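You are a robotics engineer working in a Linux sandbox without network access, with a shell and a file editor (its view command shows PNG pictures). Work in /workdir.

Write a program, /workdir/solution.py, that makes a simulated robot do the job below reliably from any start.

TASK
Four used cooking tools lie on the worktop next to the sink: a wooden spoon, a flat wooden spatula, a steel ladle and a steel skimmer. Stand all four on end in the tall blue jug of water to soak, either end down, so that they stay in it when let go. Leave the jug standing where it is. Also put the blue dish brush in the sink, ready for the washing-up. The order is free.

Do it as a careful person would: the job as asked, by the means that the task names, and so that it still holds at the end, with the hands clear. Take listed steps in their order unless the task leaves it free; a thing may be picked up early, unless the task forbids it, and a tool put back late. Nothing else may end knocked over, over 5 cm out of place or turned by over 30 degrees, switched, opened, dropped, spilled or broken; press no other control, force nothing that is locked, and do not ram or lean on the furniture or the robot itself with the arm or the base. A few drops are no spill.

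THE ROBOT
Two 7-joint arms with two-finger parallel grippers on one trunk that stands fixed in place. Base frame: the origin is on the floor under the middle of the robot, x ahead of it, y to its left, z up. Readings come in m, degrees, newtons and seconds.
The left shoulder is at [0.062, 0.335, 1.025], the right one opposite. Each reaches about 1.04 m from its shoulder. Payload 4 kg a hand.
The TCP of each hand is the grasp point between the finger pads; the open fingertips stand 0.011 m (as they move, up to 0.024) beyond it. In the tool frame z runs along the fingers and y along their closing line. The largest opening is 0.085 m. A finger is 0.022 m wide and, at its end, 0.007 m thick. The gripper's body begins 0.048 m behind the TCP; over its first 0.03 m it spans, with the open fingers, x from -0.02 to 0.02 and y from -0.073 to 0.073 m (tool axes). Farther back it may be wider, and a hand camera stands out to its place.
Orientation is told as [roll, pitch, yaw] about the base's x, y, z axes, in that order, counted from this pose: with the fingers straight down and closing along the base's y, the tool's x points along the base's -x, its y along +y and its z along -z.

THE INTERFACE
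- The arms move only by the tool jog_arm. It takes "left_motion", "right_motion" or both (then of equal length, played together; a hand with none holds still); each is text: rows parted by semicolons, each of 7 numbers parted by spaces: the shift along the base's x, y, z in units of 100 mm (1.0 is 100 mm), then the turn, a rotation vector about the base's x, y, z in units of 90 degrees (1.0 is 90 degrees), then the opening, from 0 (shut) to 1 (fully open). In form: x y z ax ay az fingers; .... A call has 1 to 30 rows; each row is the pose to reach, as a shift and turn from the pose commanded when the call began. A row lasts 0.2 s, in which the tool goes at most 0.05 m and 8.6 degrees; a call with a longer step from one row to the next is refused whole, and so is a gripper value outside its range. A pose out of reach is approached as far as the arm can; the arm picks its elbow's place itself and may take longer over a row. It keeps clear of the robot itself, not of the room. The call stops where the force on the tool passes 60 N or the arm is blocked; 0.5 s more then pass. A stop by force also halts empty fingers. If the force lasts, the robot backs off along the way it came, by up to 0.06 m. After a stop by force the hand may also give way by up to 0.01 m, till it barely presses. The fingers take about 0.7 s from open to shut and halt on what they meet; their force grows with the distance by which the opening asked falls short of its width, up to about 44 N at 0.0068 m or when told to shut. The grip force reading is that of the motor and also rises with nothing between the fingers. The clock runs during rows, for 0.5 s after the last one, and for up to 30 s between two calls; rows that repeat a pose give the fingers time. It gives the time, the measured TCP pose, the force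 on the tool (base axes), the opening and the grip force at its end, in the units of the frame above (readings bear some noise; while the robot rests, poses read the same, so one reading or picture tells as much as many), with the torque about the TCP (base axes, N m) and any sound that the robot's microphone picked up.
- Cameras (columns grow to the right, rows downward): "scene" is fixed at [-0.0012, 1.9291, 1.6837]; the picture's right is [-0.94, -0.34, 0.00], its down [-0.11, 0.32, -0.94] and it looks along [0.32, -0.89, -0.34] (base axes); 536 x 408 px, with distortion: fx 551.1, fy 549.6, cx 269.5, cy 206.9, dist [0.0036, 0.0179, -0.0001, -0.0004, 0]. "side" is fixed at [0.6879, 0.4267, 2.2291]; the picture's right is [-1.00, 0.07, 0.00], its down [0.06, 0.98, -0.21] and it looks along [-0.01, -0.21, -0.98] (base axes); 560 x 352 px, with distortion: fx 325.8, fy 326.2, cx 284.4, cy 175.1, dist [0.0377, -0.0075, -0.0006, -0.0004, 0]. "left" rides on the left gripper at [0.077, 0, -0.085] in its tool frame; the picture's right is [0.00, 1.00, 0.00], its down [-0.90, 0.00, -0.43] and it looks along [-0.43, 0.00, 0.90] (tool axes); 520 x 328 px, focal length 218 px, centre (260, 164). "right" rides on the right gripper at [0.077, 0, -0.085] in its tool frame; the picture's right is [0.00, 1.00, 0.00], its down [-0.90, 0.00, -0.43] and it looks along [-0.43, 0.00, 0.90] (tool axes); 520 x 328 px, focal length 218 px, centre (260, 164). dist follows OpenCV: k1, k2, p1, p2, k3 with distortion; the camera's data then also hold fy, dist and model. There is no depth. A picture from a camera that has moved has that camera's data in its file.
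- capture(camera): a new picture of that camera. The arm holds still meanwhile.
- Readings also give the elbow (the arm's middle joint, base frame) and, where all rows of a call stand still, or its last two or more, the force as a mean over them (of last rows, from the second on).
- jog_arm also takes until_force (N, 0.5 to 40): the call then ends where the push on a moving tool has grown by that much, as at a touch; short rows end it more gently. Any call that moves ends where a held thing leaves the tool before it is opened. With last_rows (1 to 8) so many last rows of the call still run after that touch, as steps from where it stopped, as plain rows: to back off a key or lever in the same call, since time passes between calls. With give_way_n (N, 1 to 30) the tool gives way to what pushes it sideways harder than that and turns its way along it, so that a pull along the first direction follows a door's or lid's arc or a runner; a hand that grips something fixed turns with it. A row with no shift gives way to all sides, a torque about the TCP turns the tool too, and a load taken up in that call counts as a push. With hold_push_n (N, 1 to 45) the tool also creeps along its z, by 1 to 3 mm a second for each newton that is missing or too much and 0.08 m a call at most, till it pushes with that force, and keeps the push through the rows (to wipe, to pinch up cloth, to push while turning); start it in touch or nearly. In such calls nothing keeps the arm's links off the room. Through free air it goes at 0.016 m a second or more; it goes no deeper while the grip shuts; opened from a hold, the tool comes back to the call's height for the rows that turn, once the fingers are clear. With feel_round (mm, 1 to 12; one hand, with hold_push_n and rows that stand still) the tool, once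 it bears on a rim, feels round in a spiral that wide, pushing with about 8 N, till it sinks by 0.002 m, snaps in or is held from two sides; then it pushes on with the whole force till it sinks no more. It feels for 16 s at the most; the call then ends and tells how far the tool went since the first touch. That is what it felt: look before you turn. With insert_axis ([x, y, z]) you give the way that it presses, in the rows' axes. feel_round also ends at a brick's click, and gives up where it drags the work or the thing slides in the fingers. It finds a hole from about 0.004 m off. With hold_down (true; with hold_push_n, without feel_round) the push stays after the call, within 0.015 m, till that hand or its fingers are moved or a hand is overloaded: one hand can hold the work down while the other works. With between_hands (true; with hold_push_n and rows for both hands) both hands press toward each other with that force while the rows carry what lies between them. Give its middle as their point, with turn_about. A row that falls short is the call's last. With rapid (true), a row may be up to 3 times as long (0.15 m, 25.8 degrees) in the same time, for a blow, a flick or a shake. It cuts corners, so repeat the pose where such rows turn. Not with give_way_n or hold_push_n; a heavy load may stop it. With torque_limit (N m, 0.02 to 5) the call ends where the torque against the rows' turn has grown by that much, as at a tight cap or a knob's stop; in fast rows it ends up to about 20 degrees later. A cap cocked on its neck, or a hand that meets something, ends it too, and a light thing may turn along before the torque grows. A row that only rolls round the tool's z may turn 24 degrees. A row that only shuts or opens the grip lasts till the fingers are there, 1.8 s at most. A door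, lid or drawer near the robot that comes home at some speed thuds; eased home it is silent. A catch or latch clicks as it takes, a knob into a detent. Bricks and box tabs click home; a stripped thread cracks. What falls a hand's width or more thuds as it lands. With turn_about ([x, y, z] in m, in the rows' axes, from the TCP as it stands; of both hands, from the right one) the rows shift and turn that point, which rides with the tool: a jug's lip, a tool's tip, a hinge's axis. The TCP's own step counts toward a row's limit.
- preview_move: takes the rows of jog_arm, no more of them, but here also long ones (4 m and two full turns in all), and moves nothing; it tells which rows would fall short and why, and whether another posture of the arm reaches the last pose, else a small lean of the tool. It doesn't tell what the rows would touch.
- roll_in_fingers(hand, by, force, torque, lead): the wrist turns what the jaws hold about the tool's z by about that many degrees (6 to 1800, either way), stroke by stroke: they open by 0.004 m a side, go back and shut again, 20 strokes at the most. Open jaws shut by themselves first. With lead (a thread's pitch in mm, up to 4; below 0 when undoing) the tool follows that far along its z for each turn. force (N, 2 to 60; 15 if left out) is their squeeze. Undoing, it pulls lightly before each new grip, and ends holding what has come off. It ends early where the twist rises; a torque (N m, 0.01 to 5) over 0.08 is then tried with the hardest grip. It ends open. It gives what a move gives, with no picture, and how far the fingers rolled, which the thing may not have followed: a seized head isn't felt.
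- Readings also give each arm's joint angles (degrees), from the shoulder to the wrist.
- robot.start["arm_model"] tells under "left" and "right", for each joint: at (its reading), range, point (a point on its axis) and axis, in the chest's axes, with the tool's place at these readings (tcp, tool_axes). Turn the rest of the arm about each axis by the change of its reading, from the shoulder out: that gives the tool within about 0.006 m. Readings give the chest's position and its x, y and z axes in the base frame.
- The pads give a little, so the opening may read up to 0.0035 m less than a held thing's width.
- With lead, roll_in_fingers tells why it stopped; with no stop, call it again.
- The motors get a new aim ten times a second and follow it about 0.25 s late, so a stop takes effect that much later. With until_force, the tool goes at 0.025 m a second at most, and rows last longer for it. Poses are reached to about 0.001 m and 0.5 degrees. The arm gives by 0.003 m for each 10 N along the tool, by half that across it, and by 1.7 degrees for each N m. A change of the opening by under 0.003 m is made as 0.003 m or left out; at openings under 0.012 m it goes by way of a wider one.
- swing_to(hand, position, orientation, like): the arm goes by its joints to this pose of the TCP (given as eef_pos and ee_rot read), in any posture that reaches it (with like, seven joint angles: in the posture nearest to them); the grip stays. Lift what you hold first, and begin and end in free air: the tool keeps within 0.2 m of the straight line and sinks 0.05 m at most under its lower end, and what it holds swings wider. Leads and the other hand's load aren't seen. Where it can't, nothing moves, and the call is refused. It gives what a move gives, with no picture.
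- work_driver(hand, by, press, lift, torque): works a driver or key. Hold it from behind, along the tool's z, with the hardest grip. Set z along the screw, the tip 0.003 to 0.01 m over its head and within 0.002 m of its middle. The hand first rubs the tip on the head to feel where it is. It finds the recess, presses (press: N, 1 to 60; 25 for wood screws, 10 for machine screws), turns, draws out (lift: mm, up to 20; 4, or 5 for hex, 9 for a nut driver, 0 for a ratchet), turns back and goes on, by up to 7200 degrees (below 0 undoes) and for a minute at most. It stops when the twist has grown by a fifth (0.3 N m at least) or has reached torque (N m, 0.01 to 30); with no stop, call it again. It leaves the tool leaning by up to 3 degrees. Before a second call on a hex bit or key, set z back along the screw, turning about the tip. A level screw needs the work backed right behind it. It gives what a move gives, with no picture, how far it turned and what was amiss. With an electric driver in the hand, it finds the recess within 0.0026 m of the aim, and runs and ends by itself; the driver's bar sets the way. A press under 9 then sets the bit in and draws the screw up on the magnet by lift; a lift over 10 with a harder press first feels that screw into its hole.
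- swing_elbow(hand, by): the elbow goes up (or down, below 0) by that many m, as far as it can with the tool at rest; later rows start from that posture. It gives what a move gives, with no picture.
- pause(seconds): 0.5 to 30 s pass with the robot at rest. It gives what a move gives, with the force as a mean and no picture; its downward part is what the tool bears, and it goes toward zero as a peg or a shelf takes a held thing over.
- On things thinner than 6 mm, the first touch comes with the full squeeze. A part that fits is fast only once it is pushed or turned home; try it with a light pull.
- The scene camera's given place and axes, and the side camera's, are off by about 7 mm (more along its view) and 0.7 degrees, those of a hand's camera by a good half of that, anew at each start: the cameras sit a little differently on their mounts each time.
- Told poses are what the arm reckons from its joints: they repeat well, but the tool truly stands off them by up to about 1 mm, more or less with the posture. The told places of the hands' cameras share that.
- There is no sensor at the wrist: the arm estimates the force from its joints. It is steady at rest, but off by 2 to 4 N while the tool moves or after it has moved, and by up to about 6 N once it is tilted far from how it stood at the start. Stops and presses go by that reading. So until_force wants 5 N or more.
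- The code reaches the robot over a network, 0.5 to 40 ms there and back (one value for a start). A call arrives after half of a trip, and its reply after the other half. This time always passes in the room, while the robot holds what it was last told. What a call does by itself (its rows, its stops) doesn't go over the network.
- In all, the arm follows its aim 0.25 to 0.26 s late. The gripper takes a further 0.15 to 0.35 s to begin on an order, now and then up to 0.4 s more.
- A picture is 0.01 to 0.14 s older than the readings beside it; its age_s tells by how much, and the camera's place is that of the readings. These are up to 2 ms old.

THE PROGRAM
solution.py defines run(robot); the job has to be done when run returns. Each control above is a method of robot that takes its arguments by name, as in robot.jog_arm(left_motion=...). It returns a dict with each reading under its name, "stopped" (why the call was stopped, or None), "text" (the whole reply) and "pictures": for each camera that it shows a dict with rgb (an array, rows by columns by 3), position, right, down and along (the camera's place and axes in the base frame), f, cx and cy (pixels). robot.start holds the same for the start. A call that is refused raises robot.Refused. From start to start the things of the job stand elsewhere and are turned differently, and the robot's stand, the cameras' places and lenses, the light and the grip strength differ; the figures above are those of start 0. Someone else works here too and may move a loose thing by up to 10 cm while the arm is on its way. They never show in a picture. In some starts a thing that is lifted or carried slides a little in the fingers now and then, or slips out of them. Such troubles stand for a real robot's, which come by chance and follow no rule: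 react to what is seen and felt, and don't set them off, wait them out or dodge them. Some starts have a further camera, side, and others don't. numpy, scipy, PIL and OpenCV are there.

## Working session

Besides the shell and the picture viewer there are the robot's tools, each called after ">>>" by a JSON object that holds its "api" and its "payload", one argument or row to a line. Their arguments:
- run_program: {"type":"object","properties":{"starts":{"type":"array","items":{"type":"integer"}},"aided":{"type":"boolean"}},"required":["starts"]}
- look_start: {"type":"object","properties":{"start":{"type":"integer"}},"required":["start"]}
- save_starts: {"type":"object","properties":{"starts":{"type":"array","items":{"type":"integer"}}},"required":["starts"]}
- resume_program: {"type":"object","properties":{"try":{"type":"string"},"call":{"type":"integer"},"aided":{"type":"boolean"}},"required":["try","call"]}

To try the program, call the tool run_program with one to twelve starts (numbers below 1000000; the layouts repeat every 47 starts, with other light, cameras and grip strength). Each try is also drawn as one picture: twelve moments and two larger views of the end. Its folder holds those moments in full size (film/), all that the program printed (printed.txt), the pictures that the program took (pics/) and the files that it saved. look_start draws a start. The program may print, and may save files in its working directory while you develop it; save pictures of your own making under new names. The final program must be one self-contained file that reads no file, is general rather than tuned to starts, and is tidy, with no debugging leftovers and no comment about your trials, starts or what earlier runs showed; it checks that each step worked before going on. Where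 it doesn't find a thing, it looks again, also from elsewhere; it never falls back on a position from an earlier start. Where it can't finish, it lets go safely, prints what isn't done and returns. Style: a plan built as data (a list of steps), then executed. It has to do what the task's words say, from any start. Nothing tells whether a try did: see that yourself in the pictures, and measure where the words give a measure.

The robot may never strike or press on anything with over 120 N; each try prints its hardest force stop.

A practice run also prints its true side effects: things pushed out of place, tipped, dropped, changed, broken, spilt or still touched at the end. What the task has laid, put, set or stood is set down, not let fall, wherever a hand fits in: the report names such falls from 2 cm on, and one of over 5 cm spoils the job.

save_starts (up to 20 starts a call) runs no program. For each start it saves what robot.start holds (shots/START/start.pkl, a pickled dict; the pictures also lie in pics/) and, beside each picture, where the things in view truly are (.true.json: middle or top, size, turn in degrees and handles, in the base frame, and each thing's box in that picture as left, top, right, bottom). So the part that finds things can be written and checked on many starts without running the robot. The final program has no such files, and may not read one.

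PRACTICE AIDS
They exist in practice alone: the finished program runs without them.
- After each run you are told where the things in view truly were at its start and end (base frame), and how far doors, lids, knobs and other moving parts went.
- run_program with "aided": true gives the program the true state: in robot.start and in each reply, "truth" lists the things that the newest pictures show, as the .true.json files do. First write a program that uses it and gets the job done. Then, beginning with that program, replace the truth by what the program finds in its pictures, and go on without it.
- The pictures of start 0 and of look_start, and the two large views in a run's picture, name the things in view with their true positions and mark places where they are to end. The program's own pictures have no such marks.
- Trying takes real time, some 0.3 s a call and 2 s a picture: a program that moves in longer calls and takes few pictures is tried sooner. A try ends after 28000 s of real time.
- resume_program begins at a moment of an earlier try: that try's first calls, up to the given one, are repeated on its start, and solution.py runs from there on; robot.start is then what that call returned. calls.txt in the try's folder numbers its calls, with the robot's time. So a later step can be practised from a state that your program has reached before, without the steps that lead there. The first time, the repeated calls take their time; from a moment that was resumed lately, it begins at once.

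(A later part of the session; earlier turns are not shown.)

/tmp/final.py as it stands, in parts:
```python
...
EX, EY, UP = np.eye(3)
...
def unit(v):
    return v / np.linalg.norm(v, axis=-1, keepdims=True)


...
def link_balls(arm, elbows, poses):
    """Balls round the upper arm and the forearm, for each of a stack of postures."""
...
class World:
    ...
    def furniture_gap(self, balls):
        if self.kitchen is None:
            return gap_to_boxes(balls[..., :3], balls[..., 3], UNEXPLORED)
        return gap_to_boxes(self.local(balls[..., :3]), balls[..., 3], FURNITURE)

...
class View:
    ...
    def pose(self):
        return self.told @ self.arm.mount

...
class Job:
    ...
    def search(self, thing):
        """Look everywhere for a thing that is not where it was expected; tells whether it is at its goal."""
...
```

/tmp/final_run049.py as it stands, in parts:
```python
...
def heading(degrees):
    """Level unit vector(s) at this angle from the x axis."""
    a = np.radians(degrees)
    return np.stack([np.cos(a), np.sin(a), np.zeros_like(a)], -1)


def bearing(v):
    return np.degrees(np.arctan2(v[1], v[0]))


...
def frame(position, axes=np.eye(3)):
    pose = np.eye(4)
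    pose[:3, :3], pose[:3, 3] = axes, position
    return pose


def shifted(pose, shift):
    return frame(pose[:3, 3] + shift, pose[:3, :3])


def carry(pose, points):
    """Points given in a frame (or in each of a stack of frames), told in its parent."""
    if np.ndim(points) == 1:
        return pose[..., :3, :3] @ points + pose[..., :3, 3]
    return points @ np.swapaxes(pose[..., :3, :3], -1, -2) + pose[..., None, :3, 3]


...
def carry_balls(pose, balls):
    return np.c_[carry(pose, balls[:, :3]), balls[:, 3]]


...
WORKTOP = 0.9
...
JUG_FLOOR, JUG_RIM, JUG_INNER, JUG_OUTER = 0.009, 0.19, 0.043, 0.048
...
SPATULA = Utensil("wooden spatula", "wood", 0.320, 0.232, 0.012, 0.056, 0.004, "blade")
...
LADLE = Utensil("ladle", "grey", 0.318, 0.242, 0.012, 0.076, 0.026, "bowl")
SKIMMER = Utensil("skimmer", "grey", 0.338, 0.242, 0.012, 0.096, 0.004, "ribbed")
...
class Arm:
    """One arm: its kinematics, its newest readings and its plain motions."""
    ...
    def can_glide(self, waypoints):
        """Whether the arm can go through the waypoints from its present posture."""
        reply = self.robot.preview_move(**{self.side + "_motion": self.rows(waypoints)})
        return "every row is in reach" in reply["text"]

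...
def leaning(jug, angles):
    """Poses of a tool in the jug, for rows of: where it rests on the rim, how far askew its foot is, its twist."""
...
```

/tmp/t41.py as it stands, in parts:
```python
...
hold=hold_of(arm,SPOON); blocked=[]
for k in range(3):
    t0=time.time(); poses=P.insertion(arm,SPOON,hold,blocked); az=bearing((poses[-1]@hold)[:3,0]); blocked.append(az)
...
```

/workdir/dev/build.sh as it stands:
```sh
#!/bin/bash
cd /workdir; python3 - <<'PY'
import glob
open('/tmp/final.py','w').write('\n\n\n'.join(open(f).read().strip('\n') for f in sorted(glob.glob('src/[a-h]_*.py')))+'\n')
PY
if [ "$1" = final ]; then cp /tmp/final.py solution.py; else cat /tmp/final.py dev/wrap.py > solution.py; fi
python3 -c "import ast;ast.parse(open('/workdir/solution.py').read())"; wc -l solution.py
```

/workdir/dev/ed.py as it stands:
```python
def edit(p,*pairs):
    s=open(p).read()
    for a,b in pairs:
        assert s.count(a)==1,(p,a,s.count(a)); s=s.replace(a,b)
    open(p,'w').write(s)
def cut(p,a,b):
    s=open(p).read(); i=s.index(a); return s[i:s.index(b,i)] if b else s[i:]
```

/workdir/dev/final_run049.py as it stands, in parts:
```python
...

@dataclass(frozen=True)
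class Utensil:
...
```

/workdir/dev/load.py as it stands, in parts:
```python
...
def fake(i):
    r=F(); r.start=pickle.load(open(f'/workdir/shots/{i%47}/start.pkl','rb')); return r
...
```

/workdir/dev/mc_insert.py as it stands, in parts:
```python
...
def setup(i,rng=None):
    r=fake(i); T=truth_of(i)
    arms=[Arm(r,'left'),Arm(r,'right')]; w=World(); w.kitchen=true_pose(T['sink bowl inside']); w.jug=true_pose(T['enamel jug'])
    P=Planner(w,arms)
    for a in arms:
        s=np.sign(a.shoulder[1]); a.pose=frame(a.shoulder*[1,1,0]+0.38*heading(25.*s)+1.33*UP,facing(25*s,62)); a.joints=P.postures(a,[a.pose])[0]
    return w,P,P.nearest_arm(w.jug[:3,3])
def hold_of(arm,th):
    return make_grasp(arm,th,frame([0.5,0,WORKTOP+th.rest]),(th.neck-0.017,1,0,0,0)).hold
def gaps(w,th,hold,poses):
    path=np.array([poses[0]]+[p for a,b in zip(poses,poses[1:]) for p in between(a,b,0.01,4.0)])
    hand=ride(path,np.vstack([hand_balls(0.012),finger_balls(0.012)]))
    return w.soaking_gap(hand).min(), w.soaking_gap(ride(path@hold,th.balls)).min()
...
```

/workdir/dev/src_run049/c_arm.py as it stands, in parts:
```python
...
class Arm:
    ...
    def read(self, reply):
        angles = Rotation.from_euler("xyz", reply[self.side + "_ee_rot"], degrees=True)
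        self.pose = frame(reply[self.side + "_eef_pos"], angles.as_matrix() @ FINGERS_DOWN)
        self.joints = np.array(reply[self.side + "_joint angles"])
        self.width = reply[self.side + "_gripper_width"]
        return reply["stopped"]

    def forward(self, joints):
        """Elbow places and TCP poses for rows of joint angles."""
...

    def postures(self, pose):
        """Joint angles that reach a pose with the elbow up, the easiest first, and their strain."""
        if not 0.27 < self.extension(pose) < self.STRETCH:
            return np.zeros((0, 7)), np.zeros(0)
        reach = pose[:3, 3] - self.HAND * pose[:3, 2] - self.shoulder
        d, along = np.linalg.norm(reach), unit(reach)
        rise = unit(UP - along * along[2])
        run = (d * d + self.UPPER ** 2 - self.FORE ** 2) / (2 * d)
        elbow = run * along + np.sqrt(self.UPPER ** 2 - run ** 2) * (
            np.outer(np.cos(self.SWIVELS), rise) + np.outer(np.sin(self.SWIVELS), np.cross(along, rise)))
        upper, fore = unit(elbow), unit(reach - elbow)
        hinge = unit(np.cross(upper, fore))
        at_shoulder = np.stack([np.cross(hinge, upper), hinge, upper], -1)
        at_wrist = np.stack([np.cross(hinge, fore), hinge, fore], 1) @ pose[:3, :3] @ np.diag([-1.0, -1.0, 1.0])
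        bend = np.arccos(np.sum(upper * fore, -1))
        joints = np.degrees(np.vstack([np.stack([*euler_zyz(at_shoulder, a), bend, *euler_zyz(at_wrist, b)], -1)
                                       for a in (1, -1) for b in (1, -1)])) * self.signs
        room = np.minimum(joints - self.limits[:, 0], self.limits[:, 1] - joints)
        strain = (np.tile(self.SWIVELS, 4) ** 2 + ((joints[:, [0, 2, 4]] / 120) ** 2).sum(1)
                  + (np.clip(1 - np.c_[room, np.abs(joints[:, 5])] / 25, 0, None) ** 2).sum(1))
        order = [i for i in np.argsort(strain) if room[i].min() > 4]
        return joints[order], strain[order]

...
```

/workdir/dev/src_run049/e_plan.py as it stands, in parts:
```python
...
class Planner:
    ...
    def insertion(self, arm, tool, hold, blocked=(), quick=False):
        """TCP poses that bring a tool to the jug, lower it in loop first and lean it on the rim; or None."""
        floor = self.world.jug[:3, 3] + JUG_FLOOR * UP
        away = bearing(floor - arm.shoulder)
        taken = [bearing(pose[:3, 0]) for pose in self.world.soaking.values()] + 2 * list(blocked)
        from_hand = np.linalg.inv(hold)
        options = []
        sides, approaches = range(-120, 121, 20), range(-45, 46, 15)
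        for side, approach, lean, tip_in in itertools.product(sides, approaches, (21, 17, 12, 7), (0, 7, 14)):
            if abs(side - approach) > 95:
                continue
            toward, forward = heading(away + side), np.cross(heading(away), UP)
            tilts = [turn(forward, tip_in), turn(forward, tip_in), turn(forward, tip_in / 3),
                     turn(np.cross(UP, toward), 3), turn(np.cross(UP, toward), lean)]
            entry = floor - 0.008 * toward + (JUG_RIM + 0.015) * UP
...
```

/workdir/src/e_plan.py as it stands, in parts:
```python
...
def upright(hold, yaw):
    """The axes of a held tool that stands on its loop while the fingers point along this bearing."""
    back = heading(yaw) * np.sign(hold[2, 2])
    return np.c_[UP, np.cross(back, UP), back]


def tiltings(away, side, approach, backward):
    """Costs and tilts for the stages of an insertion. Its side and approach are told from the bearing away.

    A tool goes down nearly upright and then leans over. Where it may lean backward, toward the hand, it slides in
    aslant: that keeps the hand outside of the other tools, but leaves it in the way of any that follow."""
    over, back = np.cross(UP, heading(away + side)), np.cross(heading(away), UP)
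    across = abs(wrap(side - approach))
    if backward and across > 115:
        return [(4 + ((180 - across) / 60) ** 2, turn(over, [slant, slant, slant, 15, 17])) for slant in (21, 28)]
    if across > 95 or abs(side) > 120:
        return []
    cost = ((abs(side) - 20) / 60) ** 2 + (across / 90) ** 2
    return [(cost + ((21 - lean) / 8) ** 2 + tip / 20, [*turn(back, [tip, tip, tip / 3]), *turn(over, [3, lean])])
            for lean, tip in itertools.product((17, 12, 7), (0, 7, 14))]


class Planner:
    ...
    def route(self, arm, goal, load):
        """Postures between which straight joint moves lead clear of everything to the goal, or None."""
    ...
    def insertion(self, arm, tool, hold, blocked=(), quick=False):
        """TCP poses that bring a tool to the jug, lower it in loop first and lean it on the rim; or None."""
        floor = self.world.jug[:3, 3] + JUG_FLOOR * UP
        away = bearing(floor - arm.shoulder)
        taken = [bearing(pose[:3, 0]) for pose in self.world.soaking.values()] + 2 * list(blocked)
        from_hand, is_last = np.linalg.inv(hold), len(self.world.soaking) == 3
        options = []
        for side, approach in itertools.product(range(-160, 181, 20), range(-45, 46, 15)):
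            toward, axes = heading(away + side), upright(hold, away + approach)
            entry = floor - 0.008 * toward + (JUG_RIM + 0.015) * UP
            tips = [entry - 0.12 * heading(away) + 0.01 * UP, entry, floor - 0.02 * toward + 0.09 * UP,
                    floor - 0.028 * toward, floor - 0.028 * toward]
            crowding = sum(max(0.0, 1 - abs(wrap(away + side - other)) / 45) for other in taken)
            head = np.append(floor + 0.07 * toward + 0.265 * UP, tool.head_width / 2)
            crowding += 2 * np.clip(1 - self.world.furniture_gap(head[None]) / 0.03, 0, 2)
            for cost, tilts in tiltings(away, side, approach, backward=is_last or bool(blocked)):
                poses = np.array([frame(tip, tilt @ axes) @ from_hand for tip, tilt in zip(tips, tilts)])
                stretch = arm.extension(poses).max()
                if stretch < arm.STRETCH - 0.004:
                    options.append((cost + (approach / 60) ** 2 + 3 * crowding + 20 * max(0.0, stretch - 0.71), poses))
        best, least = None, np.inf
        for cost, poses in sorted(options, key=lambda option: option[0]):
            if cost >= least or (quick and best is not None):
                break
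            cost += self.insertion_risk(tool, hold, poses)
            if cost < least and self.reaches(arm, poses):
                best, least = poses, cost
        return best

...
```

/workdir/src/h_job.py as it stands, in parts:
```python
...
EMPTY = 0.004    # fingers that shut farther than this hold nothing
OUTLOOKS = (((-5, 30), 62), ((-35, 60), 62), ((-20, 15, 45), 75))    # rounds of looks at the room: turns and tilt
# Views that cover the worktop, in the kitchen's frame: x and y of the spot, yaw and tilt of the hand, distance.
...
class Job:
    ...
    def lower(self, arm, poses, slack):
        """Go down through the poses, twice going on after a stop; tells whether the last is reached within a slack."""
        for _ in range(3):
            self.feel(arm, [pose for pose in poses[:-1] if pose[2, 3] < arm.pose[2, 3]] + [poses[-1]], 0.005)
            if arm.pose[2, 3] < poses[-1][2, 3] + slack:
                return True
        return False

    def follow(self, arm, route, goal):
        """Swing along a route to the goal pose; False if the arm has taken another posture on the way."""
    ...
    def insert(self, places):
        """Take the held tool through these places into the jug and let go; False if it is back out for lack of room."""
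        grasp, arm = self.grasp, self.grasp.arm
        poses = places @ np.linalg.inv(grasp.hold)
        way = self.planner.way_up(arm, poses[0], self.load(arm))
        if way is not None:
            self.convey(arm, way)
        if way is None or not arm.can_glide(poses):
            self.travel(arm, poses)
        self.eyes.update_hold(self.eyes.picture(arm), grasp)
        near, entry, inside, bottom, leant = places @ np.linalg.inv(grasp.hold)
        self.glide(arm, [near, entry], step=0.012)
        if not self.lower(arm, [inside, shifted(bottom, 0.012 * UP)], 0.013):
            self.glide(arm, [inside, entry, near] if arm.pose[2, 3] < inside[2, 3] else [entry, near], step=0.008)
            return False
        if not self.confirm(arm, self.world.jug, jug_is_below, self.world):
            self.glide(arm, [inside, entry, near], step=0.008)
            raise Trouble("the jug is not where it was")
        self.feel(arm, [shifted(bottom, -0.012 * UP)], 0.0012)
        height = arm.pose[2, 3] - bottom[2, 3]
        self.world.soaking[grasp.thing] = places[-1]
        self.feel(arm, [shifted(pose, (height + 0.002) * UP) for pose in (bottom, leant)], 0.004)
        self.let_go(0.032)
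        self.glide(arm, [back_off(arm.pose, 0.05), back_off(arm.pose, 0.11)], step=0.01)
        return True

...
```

>>> {"api": "resume_program", "payload": {
  "try": "054_start4701",
  "call": 156,
  "aided": true
}}

```text
start 4701: the program ran to its end; ended at 379 s after 23 calls; force stops 0; side effects: enamel jug tipped; spilled 566 ml or g; enamel jug was pushed out of place; something was spilt; picture: runs/056_start4701/film.png
truly, at the start (base frame, m): wooden spoon middle [0.667, 0.028, 0.904], turned 0.0 degrees; enamel jug middle [0.981, -0.296, 0.995], turned 57.0 degrees; wooden spatula middle [0.557, -0.027, 0.904], turned 0.0 degrees; ladle middle [0.675, -0.349, 0.913], turned 158.0 degrees; skimmer middle [0.577, -0.308, 0.902], turned 0.0 degrees; dish brush middle [0.882, -0.035, 0.92], turned -176.0 degrees; sink bowl inside top [0.767, 0.44, 0.73], turned -90.0 degrees
truly, at the end (base frame, m): wooden spoon middle [0.667, 0.028, 0.904], turned 0.0 degrees; enamel jug middle [0.965, -0.186, 0.938], turned 8.0 degrees; wooden spatula middle [0.93, -0.009, 0.904], turned 3.0 degrees; ladle middle [0.886, 0.016, 0.913], turned 16.0 degrees; skimmer middle [0.823, 0.056, 0.903], turned 25.0 degrees; dish brush middle [0.772, 0.439, 0.75], turned -121.0 degrees; sink bowl inside top [0.767, 0.44, 0.73], turned -90.0 degrees; small copper pan middle [1.085, -0.28, 1.318], turned -90.0 degrees
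 [0.933, -0.29, 1.228], -106.0, 159)]
rows 9 [0.8956, -0.2714, 1.262] [4.9, 1.9, 1.9] 0.012 [0.382, -0.0589, 1.0029] [  42.   92.  122.   78. -162.   21.   62.] None []
    [('mel jug', [0.981, -0.296, 0.995], 57.0, 0), ('spatula', [0.991, -0.33, 1.053], -125.0, 158), ('ladle', [0.973, -0.293, 1.051], -20.0, 156), ('skimmer', [0.933, -0.29, 1.213], -106.0, 159)]
rows 12 [0.8978, -0.2729, 1.2479] [5.6, 2.4, 2.9] 0.012 [0.383, -0.0622, 0.9891] [  42.   94.  123.   78. -163.   21.   62.] None []
    [('mel jug', [0.981, -0.296, 0.995], 57.0, 0), ('spatula', [0.991, -0.33, 1.053], -125.0, 158), ('ladle', [0.973, -0.293, 1.051], -20.0, 156), ('skimmer', [0.935, -0.291, 1.199], -106.0, 159)]
rows 15 [0.8979, -0.2742, 1.2334] [3.5, 2.4, 4.1] 0.012 [0.3841, -0.067, 0.9701] [  41.   97.  125.   79. -161.   21.   57.] None []
    [('mel jug', [0.981, -0.296, 0.995], 57.0, 0), ('spatula', [0.991, -0.33, 1.053], -125.0, 158), ('ladle', [0.973, -0.293, 1.051], -20.0, 156), ('skimmer', [0.934, -0.292, 1.184], -106.0, 160)]
rows 18 [0.9003, -0.2739, 1.219] [5.9, 1.4, 2.6] 0.012 [0.3861, -0.0739, 0.949] [  40.  100.  127.   79. -162.   20.   54.] None []
    [('mel jug', [0.981, -0.296, 0.995], 57.0, 0), ('spatula', [0.997, -0.326, 1.055], -124.0, 160), ('ladle', [0.973, -0.293, 1.051], -20.0, 156), ('skimmer', [0.937, -0.292, 1.17], -106.0, 160)]
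rows 21 [0.8995, -0.2713, 1.2094] [5.0, 2.0, 1.1] 0.012 [0.3839, -0.0751, 0.9399] [  40.  101.  127.   80. -163.   21.   53.] None []
    [('mel jug', [0.981, -0.296, 0.995], 57.0, 0), ('spatula', [0.999, -0.319, 1.058], -116.0, 162), ('ladle', [0.973, -0.293, 1.051], -20.0, 156), ('skimmer', [0.936, -0.29, 1.158], -105.0, 160)]
rows 24 [0.8977, -0.2706, 1.2195] [3.8, 3.9, 7.4] 0.0 [0.386, -0.079, 0.937] [  40.  101.  128.   80. -167.   20.   52.] stopped in row 1 (right hand): the arm was blocked (forearm on something outside); the commanded pose is now the measured one []
    [('mel jug', [0.979, -0.262, 0.996], 58.0, 20), ('spatula', [0.96, -0.195, 1.119], 38.0, 134), ('ladle', [0.954, -0.243, 1.048], 22.0, 137), ('skimmer', [0.979, -0.273, 1.078], 12.0, 176)]
    [('mel jug', [0.965, -0.186, 0.938], 8.0, 91), ('spatula', [0.93, -0.009, 0.904], 3.0, 89), ('ladle', [0.886, 0.016, 0.913], 16.0, 90), ('skimmer', [0.823, 0.056, 0.903], 25.0, 90)]
    [('mel jug', [0.965, -0.186, 0.938], 8.0, 91), ('spatula', [0.93, -0.009, 0.904], 3.0, 89), ('ladle', [0.886, 0.016, 0.913], 16.0, 90), ('skimmer', [0.823, 0.056, 0.903], 25.0, 90)]
```

```bash
cd /workdir; python3 - <<'EOF'
exec(open('dev/ed.py').read())
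edit('src/c_arm.py',('''    def postures(self, pose):
''','''    def elbow_circle(self, pose):
        """Where the elbow may stand at a TCP pose: the circle's middle, from the shoulder, its top and its side."""
        reach = pose[:3, 3] - self.HAND * pose[:3, 2] - self.shoulder
        d, along = np.linalg.norm(reach), unit(reach)
        run = (d * d + self.UPPER ** 2 - self.FORE ** 2) / (2 * d)
        top = np.sqrt(max(self.UPPER ** 2 - run ** 2, 1e-6)) * unit(UP - along * along[2])
        return run * along, top, np.cross(along, top)

    def lowest_elbow(self, poses):
        """How low the elbow comes at these TCP poses if it stays swung round as far as it is now."""
        middle, top, side = self.elbow_circle(self.pose)
        offset = self.forward(self.joints[None])[0][0] - self.shoulder - middle
        share = np.cos(np.arctan2(offset @ side, offset @ top))
        return self.shoulder[2] + min(middle[2] + share * top[2] for middle, top, _ in map(self.elbow_circle, poses))

    def postures(self, pose):
'''),
('''        d, along = np.linalg.norm(reach), unit(reach)
        rise = unit(UP - along * along[2])
        run = (d * d + self.UPPER ** 2 - self.FORE ** 2) / (2 * d)
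        elbow = run * along + np.sqrt(self.UPPER ** 2 - run ** 2) * (
            np.outer(np.cos(self.SWIVELS), rise) + np.outer(np.sin(self.SWIVELS), np.cross(along, rise)))
''','''        middle, top, side = self.elbow_circle(pose)
        elbow = middle + np.outer(np.cos(self.SWIVELS), top) + np.outer(np.sin(self.SWIVELS), side)
'''))
EOF
cat > /tmp/el.py <<'EOF'
__name__='x'
exec(open('/workdir/dev/mc_insert.py').read())
out=[]
for f in sorted(glob.glob('/workdir/runs/0[345][0-9]_*/raw.txt')):
    s=int(f.split('start')[1].split('/')[0]); w,P,arm=setup(s%47)
    try: L=[(int(l.split()[0]),l.split()[1],l.split()[4],[float(x) for x in re.search(r'\[([-\d ]+)\] \|',l).group(1).split()]) for l in open(f) if l.split()[2]==arm.side[0]]
    except Exception: continue
    if not L: continue
    J=np.array([l[-1] for l in L]); el,po=arm.forward(J); d=np.linalg.norm(po[:,:2,3]-w.jug[:2,3],axis=1)
    for k in range(1,len(L)-6):
        if d[k]<0.12 and po[k,2,3]>1.28 and L[k+1][2]=='6.0' and L[k][2]!='6.0':
            e=k+1
            while e<len(L) and L[e][1]=='jog_a' and po[e,2,3]<1.28: e+=1
            if e==k+1: continue
            pr=[]
            for q in (k-1,k):
                arm.pose,arm.joints=po[q],J[q]; pr.append(arm.lowest_elbow([p for p,dd in zip(po[k:e],d[k:e]) if dd<0.12]))
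            out.append((el[k:e,2].min(),*pr,w.furniture_gap(link_balls(arm,el[k:e],po[k:e])).min(),f[14:].split('/')[0],L[k][0]))
print(len(out)); A=np.array([o[:4] for o in out]); print('actual-pred near',np.percentile(A[:,0]-A[:,1],[0,1,5,50]).round(3),'entry',np.percentile(A[:,0]-A[:,2],[0,1,5,50]).round(3))
for o in sorted(out,key=lambda o:min(o[:3]))[:16]: print(np.round(o[:4],3),*o[4:])
EOF
OMP_NUM_THREADS=1 python3 /tmp/el.py
```

```text
190
actual-pred near [-0.167 -0.151 -0.103 -0.017] entry [-0.164 -0.151 -0.12  -0.008]
[0.95  0.98  0.959 0.024] 048_start65 196
[1.002 0.986 1.013 0.039] 053_start1073 171
[1.068 1.085 1.068 0.166] 045_start80 122
[1.082 1.088 1.073 0.124] 040_start47 247
[1.075 1.141 1.13  0.142] 040_start69 111
[1.075 1.226 1.232 0.121] 045_start197 161
[1.077 1.244 1.204 0.107] 047_start199 123
[1.125 1.087 1.1   0.121] 045_start199 157
[1.092 1.244 1.256 0.153] 040_start74 142
[1.097 1.13  1.207 0.168] 045_start188 153
[1.103 1.115 1.104 0.051] 053_start1034 204
[1.104 1.131 1.189 0.163] 053_start1034 154
[1.104 1.128 1.186 0.163] 040_start47 197
[1.112 1.157 1.138 0.163] 040_start120 209
[1.118 1.14  1.123 0.051] 052_start41 55
[1.118 1.123 1.12  0.161] 048_start145 221
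```

```bash
cd /workdir; python3 - <<'EOF'
exec(open('dev/ed.py').read())
edit('src/e_plan.py',("backward=is_last or bool(blocked)","backward=len(blocked) >= 3"),
("        from_hand, is_last = np.linalg.inv(hold), len(self.world.soaking) == 3\n","        from_hand = np.linalg.inv(hold)\n"),
("""    A tool goes down nearly upright and then leans over. Where it may lean backward, toward the hand, it slides in
    aslant: that keeps the hand outside of the other tools, but leaves it in the way of any that follow.\"\"\"""",
"""    A tool goes down nearly upright and then leans over. As a last resort it may slide in aslant and lean backward,
    toward the hand: that keeps the hand outside of the other tools' heads, but it has to cross their handles.\"\"\""""))
edit('src/h_job.py',("        if way is None or not arm.can_glide(poses):\n","        if way is None or arm.lowest_elbow(poses) < LOW_ELBOW or not arm.can_glide(poses):\n"),
("""        if not self.lower(arm, [inside, shifted(bottom, 0.012 * UP)], 0.013):
""","""        descent = [inside, shifted(bottom, 0.012 * UP)]
        if arm.lowest_elbow(descent) < LOW_ELBOW or not self.lower(arm, descent, 0.013):
"""),
("OUTLOOKS = ","LOW_ELBOW = WORKTOP + 0.14    # an elbow that comes lower than this may meet the worktop\nOUTLOOKS = "))
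EOF
cat > /tmp/g.py <<'EOF'
__name__='x'
exec(open('/workdir/dev/mc_insert.py').read())
old={}; exec(open('/workdir/dev/final_run049.py').read().replace('@dataclass(frozen=True)','@dataclass(frozen=True)'),old) if False else None
import importlib.util
sp=importlib.util.spec_from_file_location('o','/workdir/dev/final_run049.py'); o=importlib.util.module_from_spec(sp); sys.modules['o']=o; sp.loader.exec_module(o)
def check(w,P,arm,th,hold,poses):
    t0=time.time(); lo=arm.lowest_elbow(poses); J=P.postures(arm,poses); load=carry_balls(hold,th.balls); r=P.route(arm,J[0],load)
    dev=None if r is None else max(np.linalg.norm(carry(arm.forward(np.linspace(a,b,20))[1]@hold,0*UP)-(poses[0]@hold)[:3,3],axis=1).max() for a,b in zip([arm.joints,*r],r))
    print('lowest %.3f'%lo,arm.joints.round(),'->',J[0].round(),'route',r and len(r),'tip swings',dev,end=' '); arm.joints=J[0]; arm.pose=poses[0]; print('then %.3f'%arm.lowest_elbow(poses),'%.1fs'%(time.time()-t0))
w,P,arm=setup(1); oa=o.Arm(fake(1),'right'); hold=hold_of(arm,SKIMMER)
for th,az,y in ((SPATULA,-28,-125),(LADLE,76,-20)): w.soaking[th]=leaning(w.jug,np.array([[az,0,y+90]]))[0]
blocked=[]
for k in range(5):
    poses=P.insertion(arm,SKIMMER,hold,blocked); az=bearing((poses[-1]@hold)[:3,0]); blocked.append(az); print(round(az),np.round(gaps(w,SKIMMER,hold,poses),3),end=' | ')
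print('same postures',all(np.allclose(oa.postures(p)[0],arm.postures(p)[0]) for p in poses))
floor=w.jug[:3,3]+JUG_FLOOR*UP; away=0.8; toward,axes=heading(away+140),upright(hold,away-15); entry=floor-0.008*toward+(JUG_RIM+0.015)*UP
tips=[entry-0.12*heading(away)+0.01*UP,entry,floor-0.02*toward+0.09*UP,floor-0.028*toward,floor-0.028*toward]
poses=np.array([frame(tip,tilt@axes)@np.linalg.inv(hold) for tip,tilt in zip(tips,tiltings(away,140,-15,True)[0][1])])
arm.SWIVELS=np.radians(np.arange(-170.,171,2))+1e-3; J=arm.postures(poses[0])[0]; del arm.SWIVELS
arm.joints=min(J,key=lambda j:np.linalg.norm(j-[52,90,122,100,-162,21,62])); arm.pose=poses[0]; arm.width=0.012; check(w,P,arm,SKIMMER,hold,poses)
for run,lay in (('048_start65',18),('053_start1073',39)):
  for f in sorted(glob.glob('/workdir/runs/%s/cap_*via*.pkl'%run)):
    v,w,th=cap(f); _,P,arm=setup(lay); P.world=w
    for a in P.arms: a.joints=v.r['joints'][a.side]; a.pose,a.width=v.r['poses'][a.side]
    poses=P.insertion(arm,th,v.r['hold'])
    if arm.lowest_elbow(poses)<1.07: print(f[14:]); check(w,P,arm,th,v.r['hold'],poses)
EOF
OMP_NUM_THREADS=1 python3 /tmp/g.py;  sed -i 's/for k in range(3)/for k in range(5)/' /tmp/t41.py; OMP_NUM_THREADS=1 python3 /tmp/t41.py | sed -n 5,9p; sed -n '/^18[89] /,/^202 /p' runs/048_start65/raw.txt | cut -c1-135
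```

```text
-79 [ 0.02  -0.007] | 101 [ 0.011 -0.007] | -59 [ 0.009 -0.007] | -159 [ 0.055 -0.007] | 161 [ 0.038 -0.008] | same postures True
lowest 0.924 [  52.   86.  125.   99. -156.   37.   68.] -> [ 31.  27.  20.  99. -33. -56.  28.] route 3 tip swings 0.2985933158452615 then 1.253 0.5s
048_start65/cap_047_via_spoon.pkl
lowest 0.981 [ -50.   82. -125.   69.   55.   30.   31.] -> [-35.  36. -16.  71.  79. -63. -67.] route 4 tip swings 0.13317864915974553 then 1.211 0.1s
053_start1073/cap_039_via_spoon.pkl
lowest 1.040 [-101.   88. -110.   93.  151.  -19.  -80.] -> [ -14.   26.  -20.   78.  100.   82. -102.] route 3 tip swings 0.18801815164678293 then 1.296 0.4s
side -80 approach 0 [-0.01  -0.008] risk 7.5 [ -1.  55. -12.  62.   4. -23. -10.] 2.4s
side 80 approach -15 [-0.016 -0.008] risk 11.3 [ 14.  59. -12.  57. -42. -40.  63.] 3.3s
side -80 approach 0 [-0.01  -0.008] risk 7.5 [ -1.  55. -12.  62.   4. -23. -10.] 2.6s
side -180 approach 0 [ 0.01  -0.008] risk 4.6 [  8.  61.  -0.  72.   0. -60.   0.] 0.5s
side -160 approach -16 [ 0.003 -0.008] risk 5.7 [ 15.  61.  -0.  68. -27. -57.  12.] 1.7s
188 jog_a r n6  [0.6494, 0.0726, 0.9701] F [0.6, -0.9, 1.2] w 0.012 43.6 [ 29  58 -12  28   4  86  55] | t: 430.4
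190 jog_a r n30  [0.6786, -0.1558, 1.145] F [-1.4, 1.9, 3.7] w 0.012 43.5 [ -8  46 -53 122 -21 -93  43] | t: 437.4
193 jog_a r n17  [0.7867, -0.3801, 1.3339] F [-1.3, 1.0, 2.3] w 0.012 44.0 [ -50   82 -125   69   55   30   31] | t: 443.2
196 jog_a r n12  [0.9053, -0.3847, 1.3288] F [-0.4, 1.7, 4.4] w 0.012 44.0 [ -32   79 -131   34   50   44   54] | t: 446.2
197 jog_a r n30 6.0 [0.9037, -0.3958, 1.1837] F [0.1, 1.3, 4.4] w 0.012 44.2 [ -36   96 -133   49   53   39   60] | t: 452.8
198 jog_a r n10 6.0 [0.9042, -0.3936, 1.1357] F [-1.7, -0.6, 3.6] w 0.012 44.2 [ -38   99 -130   51   54   39   63] | t: 455.3
200 jog_a r n20 6.0 [0.9031, -0.3929, 1.119] F [-0.7, 1.4, 5.7] w 0.012 43.2 [ -38  101 -131   52   53   38   65] | t: 459.7
201 jog_a r n10 6.0 [0.9118, -0.3607, 1.1196] F [-1.7, -0.6, 3.6] w 0.012 43.4 [ -37   95 -124   51   56   38   60] | t: 462.2
202 jog_a r n3  [0.9118, -0.3603, 1.1192] F [0.3, 0.7, 3.4] w 0.0316 0.1 [ -37   95 -124   51   56   38   60] | t: 463.9
```

```bash
cd /workdir; dev/build.sh final; awk 'length>120' solution.py | wc -l; cp solution.py dev/final_run057.py; diff dev/final_run054.py solution.py; python3 - <<'EOF'
import ast,builtins,symtable
src=open('/workdir/solution.py').read(); top=symtable.symtable(src,'s','exec'); G={s.get_name() for s in top.get_symbols() if s.is_assigned() or s.is_imported() or s.is_namespace()}
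def walk(t):
    for s in t.get_symbols():
        if s.is_global() and s.is_referenced() and s.get_name() not in G and not hasattr(builtins,s.get_name()): print('undefined',t.get_name(),s.get_name())
    for c in t.get_children(): walk(c)
walk(top)
EOF
```

```text
1892 solution.py
0
361a362,376
>     def elbow_circle(self, pose):
>         """Where the elbow may stand at a TCP pose: the circle's middle, from the shoulder, its top and its side."""
>         reach = pose[:3, 3] - self.HAND * pose[:3, 2] - self.shoulder
>         d, along = np.linalg.norm(reach), unit(reach)
>         run = (d * d + self.UPPER ** 2 - self.FORE ** 2) / (2 * d)
>         top = np.sqrt(max(self.UPPER ** 2 - run ** 2, 1e-6)) * unit(UP - along * along[2])
>         return run * along, top, np.cross(along, top)
> 
>     def lowest_elbow(self, poses):
>         """How low the elbow comes at these TCP poses if it stays swung round as far as it is now."""
>         middle, top, side = self.elbow_circle(self.pose)
>         offset = self.forward(self.joints[None])[0][0] - self.shoulder - middle
>         share = np.cos(np.arctan2(offset @ side, offset @ top))
>         return self.shoulder[2] + min(middle[2] + share * top[2] for middle, top, _ in map(self.elbow_circle, poses))
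> 
367,371c382,383
<         d, along = np.linalg.norm(reach), unit(reach)
<         rise = unit(UP - along * along[2])
<         run = (d * d + self.UPPER ** 2 - self.FORE ** 2) / (2 * d)
<         elbow = run * along + np.sqrt(self.UPPER ** 2 - run ** 2) * (
<             np.outer(np.cos(self.SWIVELS), rise) + np.outer(np.sin(self.SWIVELS), np.cross(along, rise)))
---
>         middle, top, side = self.elbow_circle(pose)
>         elbow = middle + np.outer(np.cos(self.SWIVELS), top) + np.outer(np.sin(self.SWIVELS), side)
634,635c646,647
<     A tool goes down nearly upright and then leans over. Where it may lean backward, toward the hand, it slides in
<     aslant: that keeps the hand outside of the other tools, but leaves it in the way of any that follow."""
---
>     A tool goes down nearly upright and then leans over. As a last resort it may slide in aslant and lean backward,
>     toward the hand: that keeps the hand outside of the other tools' heads, but it has to cross their handles."""
844c856
<         from_hand, is_last = np.linalg.inv(hold), len(self.world.soaking) == 3
---
>         from_hand = np.linalg.inv(hold)
854c866
<             for cost, tilts in tiltings(away, side, approach, backward=is_last or bool(blocked)):
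---
>             for cost, tilts in tiltings(away, side, approach, backward=len(blocked) >= 3):
1405a1418
> LOW_ELBOW = WORKTOP + 0.14    # an elbow that comes lower than this may meet the worktop
1765c1778
<         if way is None or not arm.can_glide(poses):
---
>         if way is None or arm.lowest_elbow(poses) < LOW_ELBOW or not arm.can_glide(poses):
1770c1783,1784
<         if not self.lower(arm, [inside, shifted(bottom, 0.012 * UP)], 0.013):
---
>         descent = [inside, shifted(bottom, 0.012 * UP)]
>         if arm.lowest_elbow(descent) < LOW_ELBOW or not self.lower(arm, descent, 0.013):
```

>>> {"api": "run_program", "payload": {
  "starts": [4748,4788,4765,4749,4754,4757,4760,4768,4770,4781,4787,4791]
}}

```text
start 4748: the program ran to its end; ended at 388 s after 167 calls; force stops 0; side effects: none; picture: runs/057_start4748/film.png
truly, at the start (base frame, m): wooden spoon middle [0.667, 0.028, 0.904], turned 0.0 degrees; enamel jug middle [0.981, -0.296, 0.995], turned 57.0 degrees; wooden spatula middle [0.557, -0.027, 0.904], turned 0.0 degrees; ladle middle [0.675, -0.349, 0.913], turned 158.0 degrees; skimmer middle [0.577, -0.308, 0.902], turned 0.0 degrees; dish brush middle [0.882, -0.035, 0.92], turned -176.0 degrees; sink bowl inside top [0.767, 0.44, 0.73], turned -90.0 degrees
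truly, at the end (base frame, m): wooden spoon middle [0.968, -0.317, 1.058], turned -108.0 degrees; enamel jug middle [0.981, -0.296, 0.995], turned 57.0 degrees; wooden spatula middle [0.991, -0.331, 1.056], turned -93.0 degrees; ladle middle [0.98, -0.295, 1.051], turned -19.0 degrees; skimmer middle [0.97, -0.342, 1.063], turned -102.0 degrees; dish brush middle [0.765, 0.443, 0.75], turned -120.0 degrees; sink bowl inside top [0.767, 0.44, 0.73], turned -90.0 degrees
truly, parts that move: tap lever turns from 0 (shut) to 40 (open) degrees: -0 at the start, -0 to -0 on the way, -0 at the end; tap spout turns from 0 (shut) to 60 (open) degrees: 0 at the start, 0 to 0 on the way, 0 at the end; sink unit cupboard door turns from 0 (shut) to 94 (open) degrees: 0 at the start, 0 to 0 on the way, 0 at the end

start 4788: the program ran to its end; ended at 501 s after 217 calls; force stops 0; side effects: none; picture: runs/057_start4788/film.png
truly, at the start (base frame, m): wooden spoon middle [0.667, 0.128, 0.904], turned 0.0 degrees; enamel jug middle [1.019, -0.216, 0.995], turned -31.0 degrees; wooden spatula middle [0.557, 0.073, 0.904], turned 0.0 degrees; ladle middle [0.675, -0.249, 0.913], turned 158.0 degrees; skimmer middle [0.577, -0.208, 0.902], turned 0.0 degrees; dish brush middle [0.836, 0.052, 0.92], turned 167.0 degrees; sink bowl inside top [0.767, 0.54, 0.73], turned -90.0 degrees
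truly, at the end (base frame, m): wooden spoon middle [1.013, -0.214, 1.051], turned -164.0 degrees; enamel jug middle [1.019, -0.213, 0.995], turned -27.0 degrees; wooden spatula middle [1.007, -0.229, 1.055], turned -153.0 degrees; ladle middle [0.977, -0.218, 1.053], turned -169.0 degrees; skimmer middle [0.997, -0.23, 1.062], turned -167.0 degrees; dish brush middle [0.766, 0.453, 0.75], turned -150.0 degrees; sink bowl inside top [0.767, 0.54, 0.73], turned -90.0 degrees
truly, parts that move: tap lever turns from 0 (shut) to 40 (open) degrees: -0 at the start, -0 to -0 on the way, -0 at the end; tap spout turns from 0 (shut) to 60 (open) degrees: 0 at the start, 0 to 0 on the way, 0 at the end; right sink unit sink cupboard door turns from 0 (shut) to 94 (open) degrees: 0 at the start, 0 to 0 on the way, 0 at the end; sink unit cupboard door turns from 0 (shut) to 94 (open) degrees: 0 at the start, 0 to 0 on the way, 0 at the end

start 4765: the program ran to its end; ended at 519 s after 216 calls; force stops 0; side effects: none; picture: runs/057_start4765/film.png
truly, at the start (base frame, m): wooden spoon middle [0.667, 0.028, 0.904], turned 0.0 degrees; enamel jug middle [0.909, -0.344, 0.995], turned 132.0 degrees; wooden spatula middle [0.557, -0.027, 0.904], turned 0.0 degrees; ladle middle [0.675, -0.349, 0.913], turned 158.0 degrees; skimmer middle [0.577, -0.308, 0.902], turned 0.0 degrees; dish brush middle [0.925, -0.06, 0.92], turned -6.0 degrees; sink bowl inside top [0.767, 0.44, 0.73], turned -90.0 degrees
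truly, at the end (base frame, m): wooden spoon middle [0.928, -0.348, 1.051], turned -20.0 degrees; enamel jug middle [0.909, -0.344, 0.995], turned 132.0 degrees; wooden spatula middle [0.951, -0.364, 1.053], turned -102.0 degrees; ladle middle [0.941, -0.34, 1.052], turned -50.0 degrees; skimmer middle [0.92, -0.336, 1.061], turned 167.0 degrees; dish brush middle [0.729, 0.482, 0.75], turned 100.0 degrees; sink bowl inside top [0.767, 0.44, 0.73], turned -90.0 degrees
truly, parts that move: tap lever turns from 0 (shut) to 40 (open) degrees: -0 at the start, -0 to -0 on the way, -0 at the end; tap spout turns from 0 (shut) to 60 (open) degrees: 0 at the start, 0 to 0 on the way, 0 at the end

start 4749: the program ran to its end; ended at 408 s after 168 calls; force stops 0; side effects: none; picture: runs/057_start4749/film.png
truly, at the start (base frame, m): wooden spoon middle [0.667, 0.028, 0.904], turned 0.0 degrees; enamel jug middle [0.945, -0.245, 0.995], turned 153.0 degrees; wooden spatula middle [0.557, -0.027, 0.904], turned 0.0 degrees; ladle middle [0.675, -0.349, 0.913], turned 158.0 degrees; skimmer middle [0.577, -0.308, 0.902], turned 0.0 degrees; dish brush middle [0.877, 0.075, 0.921], turned -80.0 degrees; sink bowl inside top [0.767, 0.44, 0.73], turned -90.0 degrees
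truly, at the end (base frame, m): wooden spoon middle [0.963, -0.247, 1.053], turned -13.0 degrees; enamel jug middle [0.945, -0.245, 0.995], turned 153.0 degrees; wooden spatula middle [0.974, -0.231, 1.053], turned -34.0 degrees; ladle middle [0.957, -0.234, 1.053], turned -25.0 degrees; skimmer middle [0.968, -0.237, 1.066], turned -18.0 degrees; dish brush middle [0.758, 0.362, 0.75], turned -34.0 degrees; sink bowl inside top [0.767, 0.44, 0.73], turned -90.0 degrees
truly, parts that move: tap lever turns from 0 (shut) to 40 (open) degrees: -0 at the start, -0 to -0 on the way, -0 at the end; tap spout turns from 0 (shut) to 60 (open) degrees: 0 at the start, 0 to 0 on the way, 0 at the end

start 4754: the program ran to its end; ended at 553 s after 243 calls; force stops 0; side effects: none; picture: runs/057_start4754/film.png
truly, at the start (base frame, m): wooden spoon middle [0.488, 0.527, 0.904], turned 45.0 degrees; enamel jug middle [0.852, 0.518, 0.995], turned -70.0 degrees; wooden spatula middle [0.449, 0.41, 0.904], turned 45.0 degrees; ladle middle [0.759, 0.266, 0.913], turned -157.0 degrees; skimmer middle [0.661, 0.225, 0.902], turned 45.0 degrees; dish brush middle [0.74, 0.643, 0.92], turned 54.0 degrees; sink bowl inside top [0.267, 0.889, 0.73], turned -45.0 degrees
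truly, at the end (base frame, m): wooden spoon middle [0.85, 0.547, 1.053], turned -72.0 degrees; enamel jug middle [0.852, 0.518, 0.995], turned -70.0 degrees; wooden spatula middle [0.872, 0.54, 1.056], turned -81.0 degrees; ladle middle [0.859, 0.561, 1.051], turned -30.0 degrees; skimmer middle [0.862, 0.522, 1.062], turned -86.0 degrees; dish brush middle [0.353, 0.801, 0.75], turned 30.0 degrees; sink bowl inside top [0.267, 0.889, 0.73], turned -45.0 degrees
truly, parts that move: tap lever turns from 0 (shut) to 40 (open) degrees: -0 at the start, -0 to -0 on the way, -0 at the end; tap spout turns from 0 (shut) to 60 (open) degrees: 0 at the start, 0 to 0 on the way, 0 at the end; right sink unit sink cupboard door turns from 0 (shut) to 94 (open) degrees: 0 at the start, 0 to 0 on the way, 0 at the end; sink unit cupboard door turns from 0 (shut) to 94 (open) degrees: 0 at the start, 0 to 0 on the way, 0 at the end

start 4757: the program ran to its end; ended at 375 s after 161 calls; force stops 0; side effects: none; picture: runs/057_start4757/film.png
truly, at the start (base frame, m): wooden spoon middle [0.667, 0.028, 0.904], turned 0.0 degrees; enamel jug middle [0.97, -0.212, 0.995], turned -54.0 degrees; wooden spatula middle [0.557, -0.027, 0.904], turned 0.0 degrees; ladle middle [0.675, -0.349, 0.913], turned 158.0 degrees; skimmer middle [0.577, -0.308, 0.902], turned 0.0 degrees; dish brush middle [0.799, -0.03, 0.92], turned -110.0 degrees; sink bowl inside top [0.767, 0.44, 0.73], turned -90.0 degrees
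truly, at the end (base frame, m): wooden spoon middle [0.952, -0.215, 1.052], turned -138.0 degrees; enamel jug middle [0.97, -0.212, 0.995], turned -54.0 degrees; wooden spatula middle [0.986, -0.187, 1.056], turned -77.0 degrees; ladle middle [0.976, -0.207, 1.051], turned -131.0 degrees; skimmer middle [0.962, -0.166, 1.063], turned -76.0 degrees; dish brush middle [0.766, 0.403, 0.75], turned -50.0 degrees; sink bowl inside top [0.767, 0.44, 0.73], turned -90.0 degrees
truly, parts that move: tap lever turns from 0 (shut) to 40 (open) degrees: -0 at the start, -0 to -0 on the way, -0 at the end; tap spout turns from 0 (shut) to 60 (open) degrees: 0 at the start, 0 to 0 on the way, 0 at the end

start 4760: the program ran to its end; ended at 382 s after 166 calls; force stops 0; side effects: none; picture: runs/057_start4760/film.png
truly, at the start (base frame, m): wooden spoon middle [0.667, 0.028, 0.904], turned 0.0 degrees; enamel jug middle [0.86, -0.445, 0.995], turned -70.0 degrees; wooden spatula middle [0.557, -0.027, 0.904], turned 0.0 degrees; ladle middle [0.675, -0.349, 0.913], turned 158.0 degrees; skimmer middle [0.577, -0.308, 0.902], turned 0.0 degrees; dish brush middle [0.786, 0.013, 0.92], turned -78.0 degrees; sink bowl inside top [0.767, 0.44, 0.73], turned -90.0 degrees; tap spout middle [0.924, 0.44, 1.172], turned to 0.0 degrees (shut 0.0, open 60.0)
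truly, at the end (base frame, m): wooden spoon middle [0.859, -0.411, 1.053], turned -49.0 degrees; enamel jug middle [0.86, -0.445, 0.995], turned -70.0 degrees; wooden spatula middle [0.878, -0.425, 1.053], turned -103.0 degrees; ladle middle [0.866, -0.399, 1.052], turned -46.0 degrees; skimmer middle [0.854, -0.396, 1.062], turned -43.0 degrees; dish brush middle [0.759, 0.363, 0.75], turned -31.0 degrees; sink bowl inside top [0.767, 0.44, 0.73], turned -90.0 degrees
truly, parts that move: tap spout turns from 0 (shut) to 60 (open) degrees: 0 at the start, 0 to 0 on the way, 0 at the end; tap lever turns from 0 (shut) to 40 (open) degrees: -0 at the start, -0 to -0 on the way, -0 at the end; sink unit cupboard door turns from 0 (shut) to 94 (open) degrees: 0 at the start, 0 to 0 on the way, 0 at the end

start 4768: the program ran to its end; ended at 443 s after 186 calls; force stops 0; side effects: none; picture: runs/057_start4768/film.png
truly, at the start (base frame, m): wooden spoon middle [0.717, 0.028, 0.904], turned 0.0 degrees; enamel jug middle [0.986, -0.076, 0.995], turned -4.0 degrees; wooden spatula middle [0.607, -0.027, 0.904], turned 0.0 degrees; ladle middle [0.725, -0.349, 0.913], turned 158.0 degrees; skimmer middle [0.627, -0.308, 0.902], turned 0.0 degrees; dish brush middle [0.827, 0.024, 0.92], turned -70.0 degrees; sink bowl inside top [0.817, 0.44, 0.73], turned -90.0 degrees
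truly, at the end (base frame, m): wooden spoon middle [0.969, -0.063, 1.052], turned -45.0 degrees; enamel jug middle [0.986, -0.076, 0.995], turned -4.0 degrees; wooden spatula middle [0.987, -0.063, 1.054], turned -83.0 degrees; ladle middle [0.969, -0.05, 1.052], turned -46.0 degrees; skimmer middle [0.977, -0.058, 1.065], turned -41.0 degrees; dish brush middle [0.812, 0.356, 0.75], turned 14.0 degrees; sink bowl inside top [0.817, 0.44, 0.73], turned -90.0 degrees
truly, parts that move: tap lever turns from 0 (shut) to 40 (open) degrees: -0 at the start, -0 to -0 on the way, -0 at the end; tap spout turns from 0 (shut) to 60 (open) degrees: 0 at the start, 0 to 0 on the way, 0 at the end; sink unit cupboard door turns from 0 (shut) to 94 (open) degrees: 0 at the start, 0 to 0 on the way, 0 at the end

start 4770: the program ran to its end; ended at 485 s after 211 calls; force stops 0; side effects: none; picture: runs/057_start4770/film.png
truly, at the start (base frame, m): wooden spoon middle [0.717, 0.078, 0.904], turned 0.0 degrees; enamel jug middle [0.942, -0.266, 0.995], turned 165.0 degrees; wooden spatula middle [0.607, 0.023, 0.904], turned 0.0 degrees; ladle middle [0.725, -0.299, 0.913], turned 158.0 degrees; skimmer middle [0.627, -0.258, 0.902], turned 0.0 degrees; dish brush middle [0.923, -0.032, 0.92], turned 164.0 degrees; sink bowl inside top [0.817, 0.49, 0.73], turned -90.0 degrees
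truly, at the end (base frame, m): wooden spoon middle [0.957, -0.269, 1.054], turned -68.0 degrees; enamel jug middle [0.942, -0.266, 0.995], turned 165.0 degrees; wooden spatula middle [0.992, -0.272, 1.053], turned -93.0 degrees; ladle middle [0.983, -0.254, 1.051], turned -51.0 degrees; skimmer middle [0.944, -0.257, 1.062], turned -174.0 degrees; dish brush middle [0.819, 0.49, 0.75], turned -120.0 degrees; sink bowl inside top [0.817, 0.49, 0.73], turned -90.0 degrees
truly, parts that move: tap lever turns from 0 (shut) to 40 (open) degrees: -0 at the start, -0 to -0 on the way, -0 at the end; tap spout turns from 0 (shut) to 60 (open) degrees: 0 at the start, 0 to 0 on the way, 0 at the end

start 4781: the program ran to its end; ended at 379 s after 162 calls; force stops 0; side effects: none; picture: runs/057_start4781/film.png
truly, at the start (base frame, m): wooden spoon middle [0.667, 0.028, 0.904], turned 0.0 degrees; enamel jug middle [0.984, -0.313, 0.995], turned 14.0 degrees; wooden spatula middle [0.557, -0.027, 0.904], turned 0.0 degrees; ladle middle [0.675, -0.349, 0.913], turned 158.0 degrees; skimmer middle [0.577, -0.308, 0.902], turned 0.0 degrees; dish brush middle [0.802, -0.037, 0.92], turned -97.0 degrees; sink bowl inside top [0.767, 0.44, 0.73], turned -90.0 degrees
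truly, at the end (base frame, m): wooden spoon middle [0.978, -0.321, 1.051], turned -129.0 degrees; enamel jug middle [0.984, -0.313, 0.995], turned 14.0 degrees; wooden spatula middle [0.973, -0.344, 1.055], turned -141.0 degrees; ladle middle [0.955, -0.343, 1.051], turned 169.0 degrees; skimmer middle [0.984, -0.329, 1.063], turned -144.0 degrees; dish brush middle [0.761, 0.403, 0.75], turned -49.0 degrees; sink bowl inside top [0.767, 0.44, 0.73], turned -90.0 degrees
truly, parts that move: tap lever turns from 0 (shut) to 40 (open) degrees: -0 at the start, -0 to -0 on the way, -0 at the end; tap spout turns from 0 (shut) to 60 (open) degrees: 0 at the start, 0 to 0 on the way, 0 at the end

start 4787: the program ran to its end; ended at 484 s after 202 calls; force stops 0; side effects: none; picture: runs/057_start4787/film.png
truly, at the start (base frame, m): wooden spoon middle [0.491, -0.523, 0.904], turned -45.0 degrees; enamel jug middle [0.391, -0.975, 0.995], turned -148.0 degrees; wooden spatula middle [0.375, -0.484, 0.904], turned -45.0 degrees; ladle middle [0.231, -0.795, 0.913], turned 113.0 degrees; skimmer middle [0.19, -0.697, 0.902], turned -45.0 degrees; dish brush middle [0.512, -0.764, 0.92], turned -127.0 degrees; sink bowl inside top [0.854, -0.302, 0.73], turned -135.0 degrees
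truly, at the end (base frame, m): wooden spoon middle [0.391, -0.966, 1.049], turned 143.0 degrees; enamel jug middle [0.391, -0.975, 0.995], turned -148.0 degrees; wooden spatula middle [0.415, -0.991, 1.056], turned 174.0 degrees; ladle middle [0.435, -0.971, 1.051], turned -107.0 degrees; skimmer middle [0.392, -0.982, 1.063], turned 176.0 degrees; dish brush middle [0.762, -0.387, 0.75], turned 120.0 degrees; sink bowl inside top [0.854, -0.302, 0.73], turned -135.0 degrees
truly, parts that move: tap lever turns from 0 (shut) to 40 (open) degrees: -0 at the start, -0 to -0 on the way, -0 at the end; tap spout turns from 0 (shut) to 60 (open) degrees: 0 at the start, 0 to 0 on the way, 0 at the end

start 4791: the program ran to its end; ended at 437 s after 184 calls; force stops 0; side effects: none; picture: runs/057_start4791/film.png
truly, at the start (base frame, m): wooden spoon middle [0.667, 0.028, 0.904], turned 0.0 degrees; enamel jug middle [0.982, -0.235, 0.995], turned -92.0 degrees; wooden spatula middle [0.557, -0.027, 0.904], turned 0.0 degrees; ladle middle [0.675, -0.349, 0.913], turned 158.0 degrees; skimmer middle [0.577, -0.308, 0.902], turned 0.0 degrees; dish brush middle [0.962, -0.062, 0.92], turned 14.0 degrees; sink bowl inside top [0.767, 0.44, 0.73], turned -90.0 degrees
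truly, at the end (base frame, m): wooden spoon middle [1.004, -0.22, 1.049], turned -57.0 degrees; enamel jug middle [0.982, -0.234, 0.995], turned -92.0 degrees; wooden spatula middle [0.994, -0.184, 1.055], turned -29.0 degrees; ladle middle [0.977, -0.186, 1.051], turned 12.0 degrees; skimmer middle [1.01, -0.201, 1.063], turned -26.0 degrees; dish brush middle [0.736, 0.445, 0.75], turned 65.0 degrees; sink bowl inside top [0.767, 0.44, 0.73], turned -90.0 degrees
truly, parts that move: tap lever turns from 0 (shut) to 40 (open) degrees: -0 at the start, -0 to -0 on the way, -0 at the end; tap spout turns from 0 (shut) to 60 (open) degrees: 0 at the start, 0 to 0 on the way, 0 at the end
```

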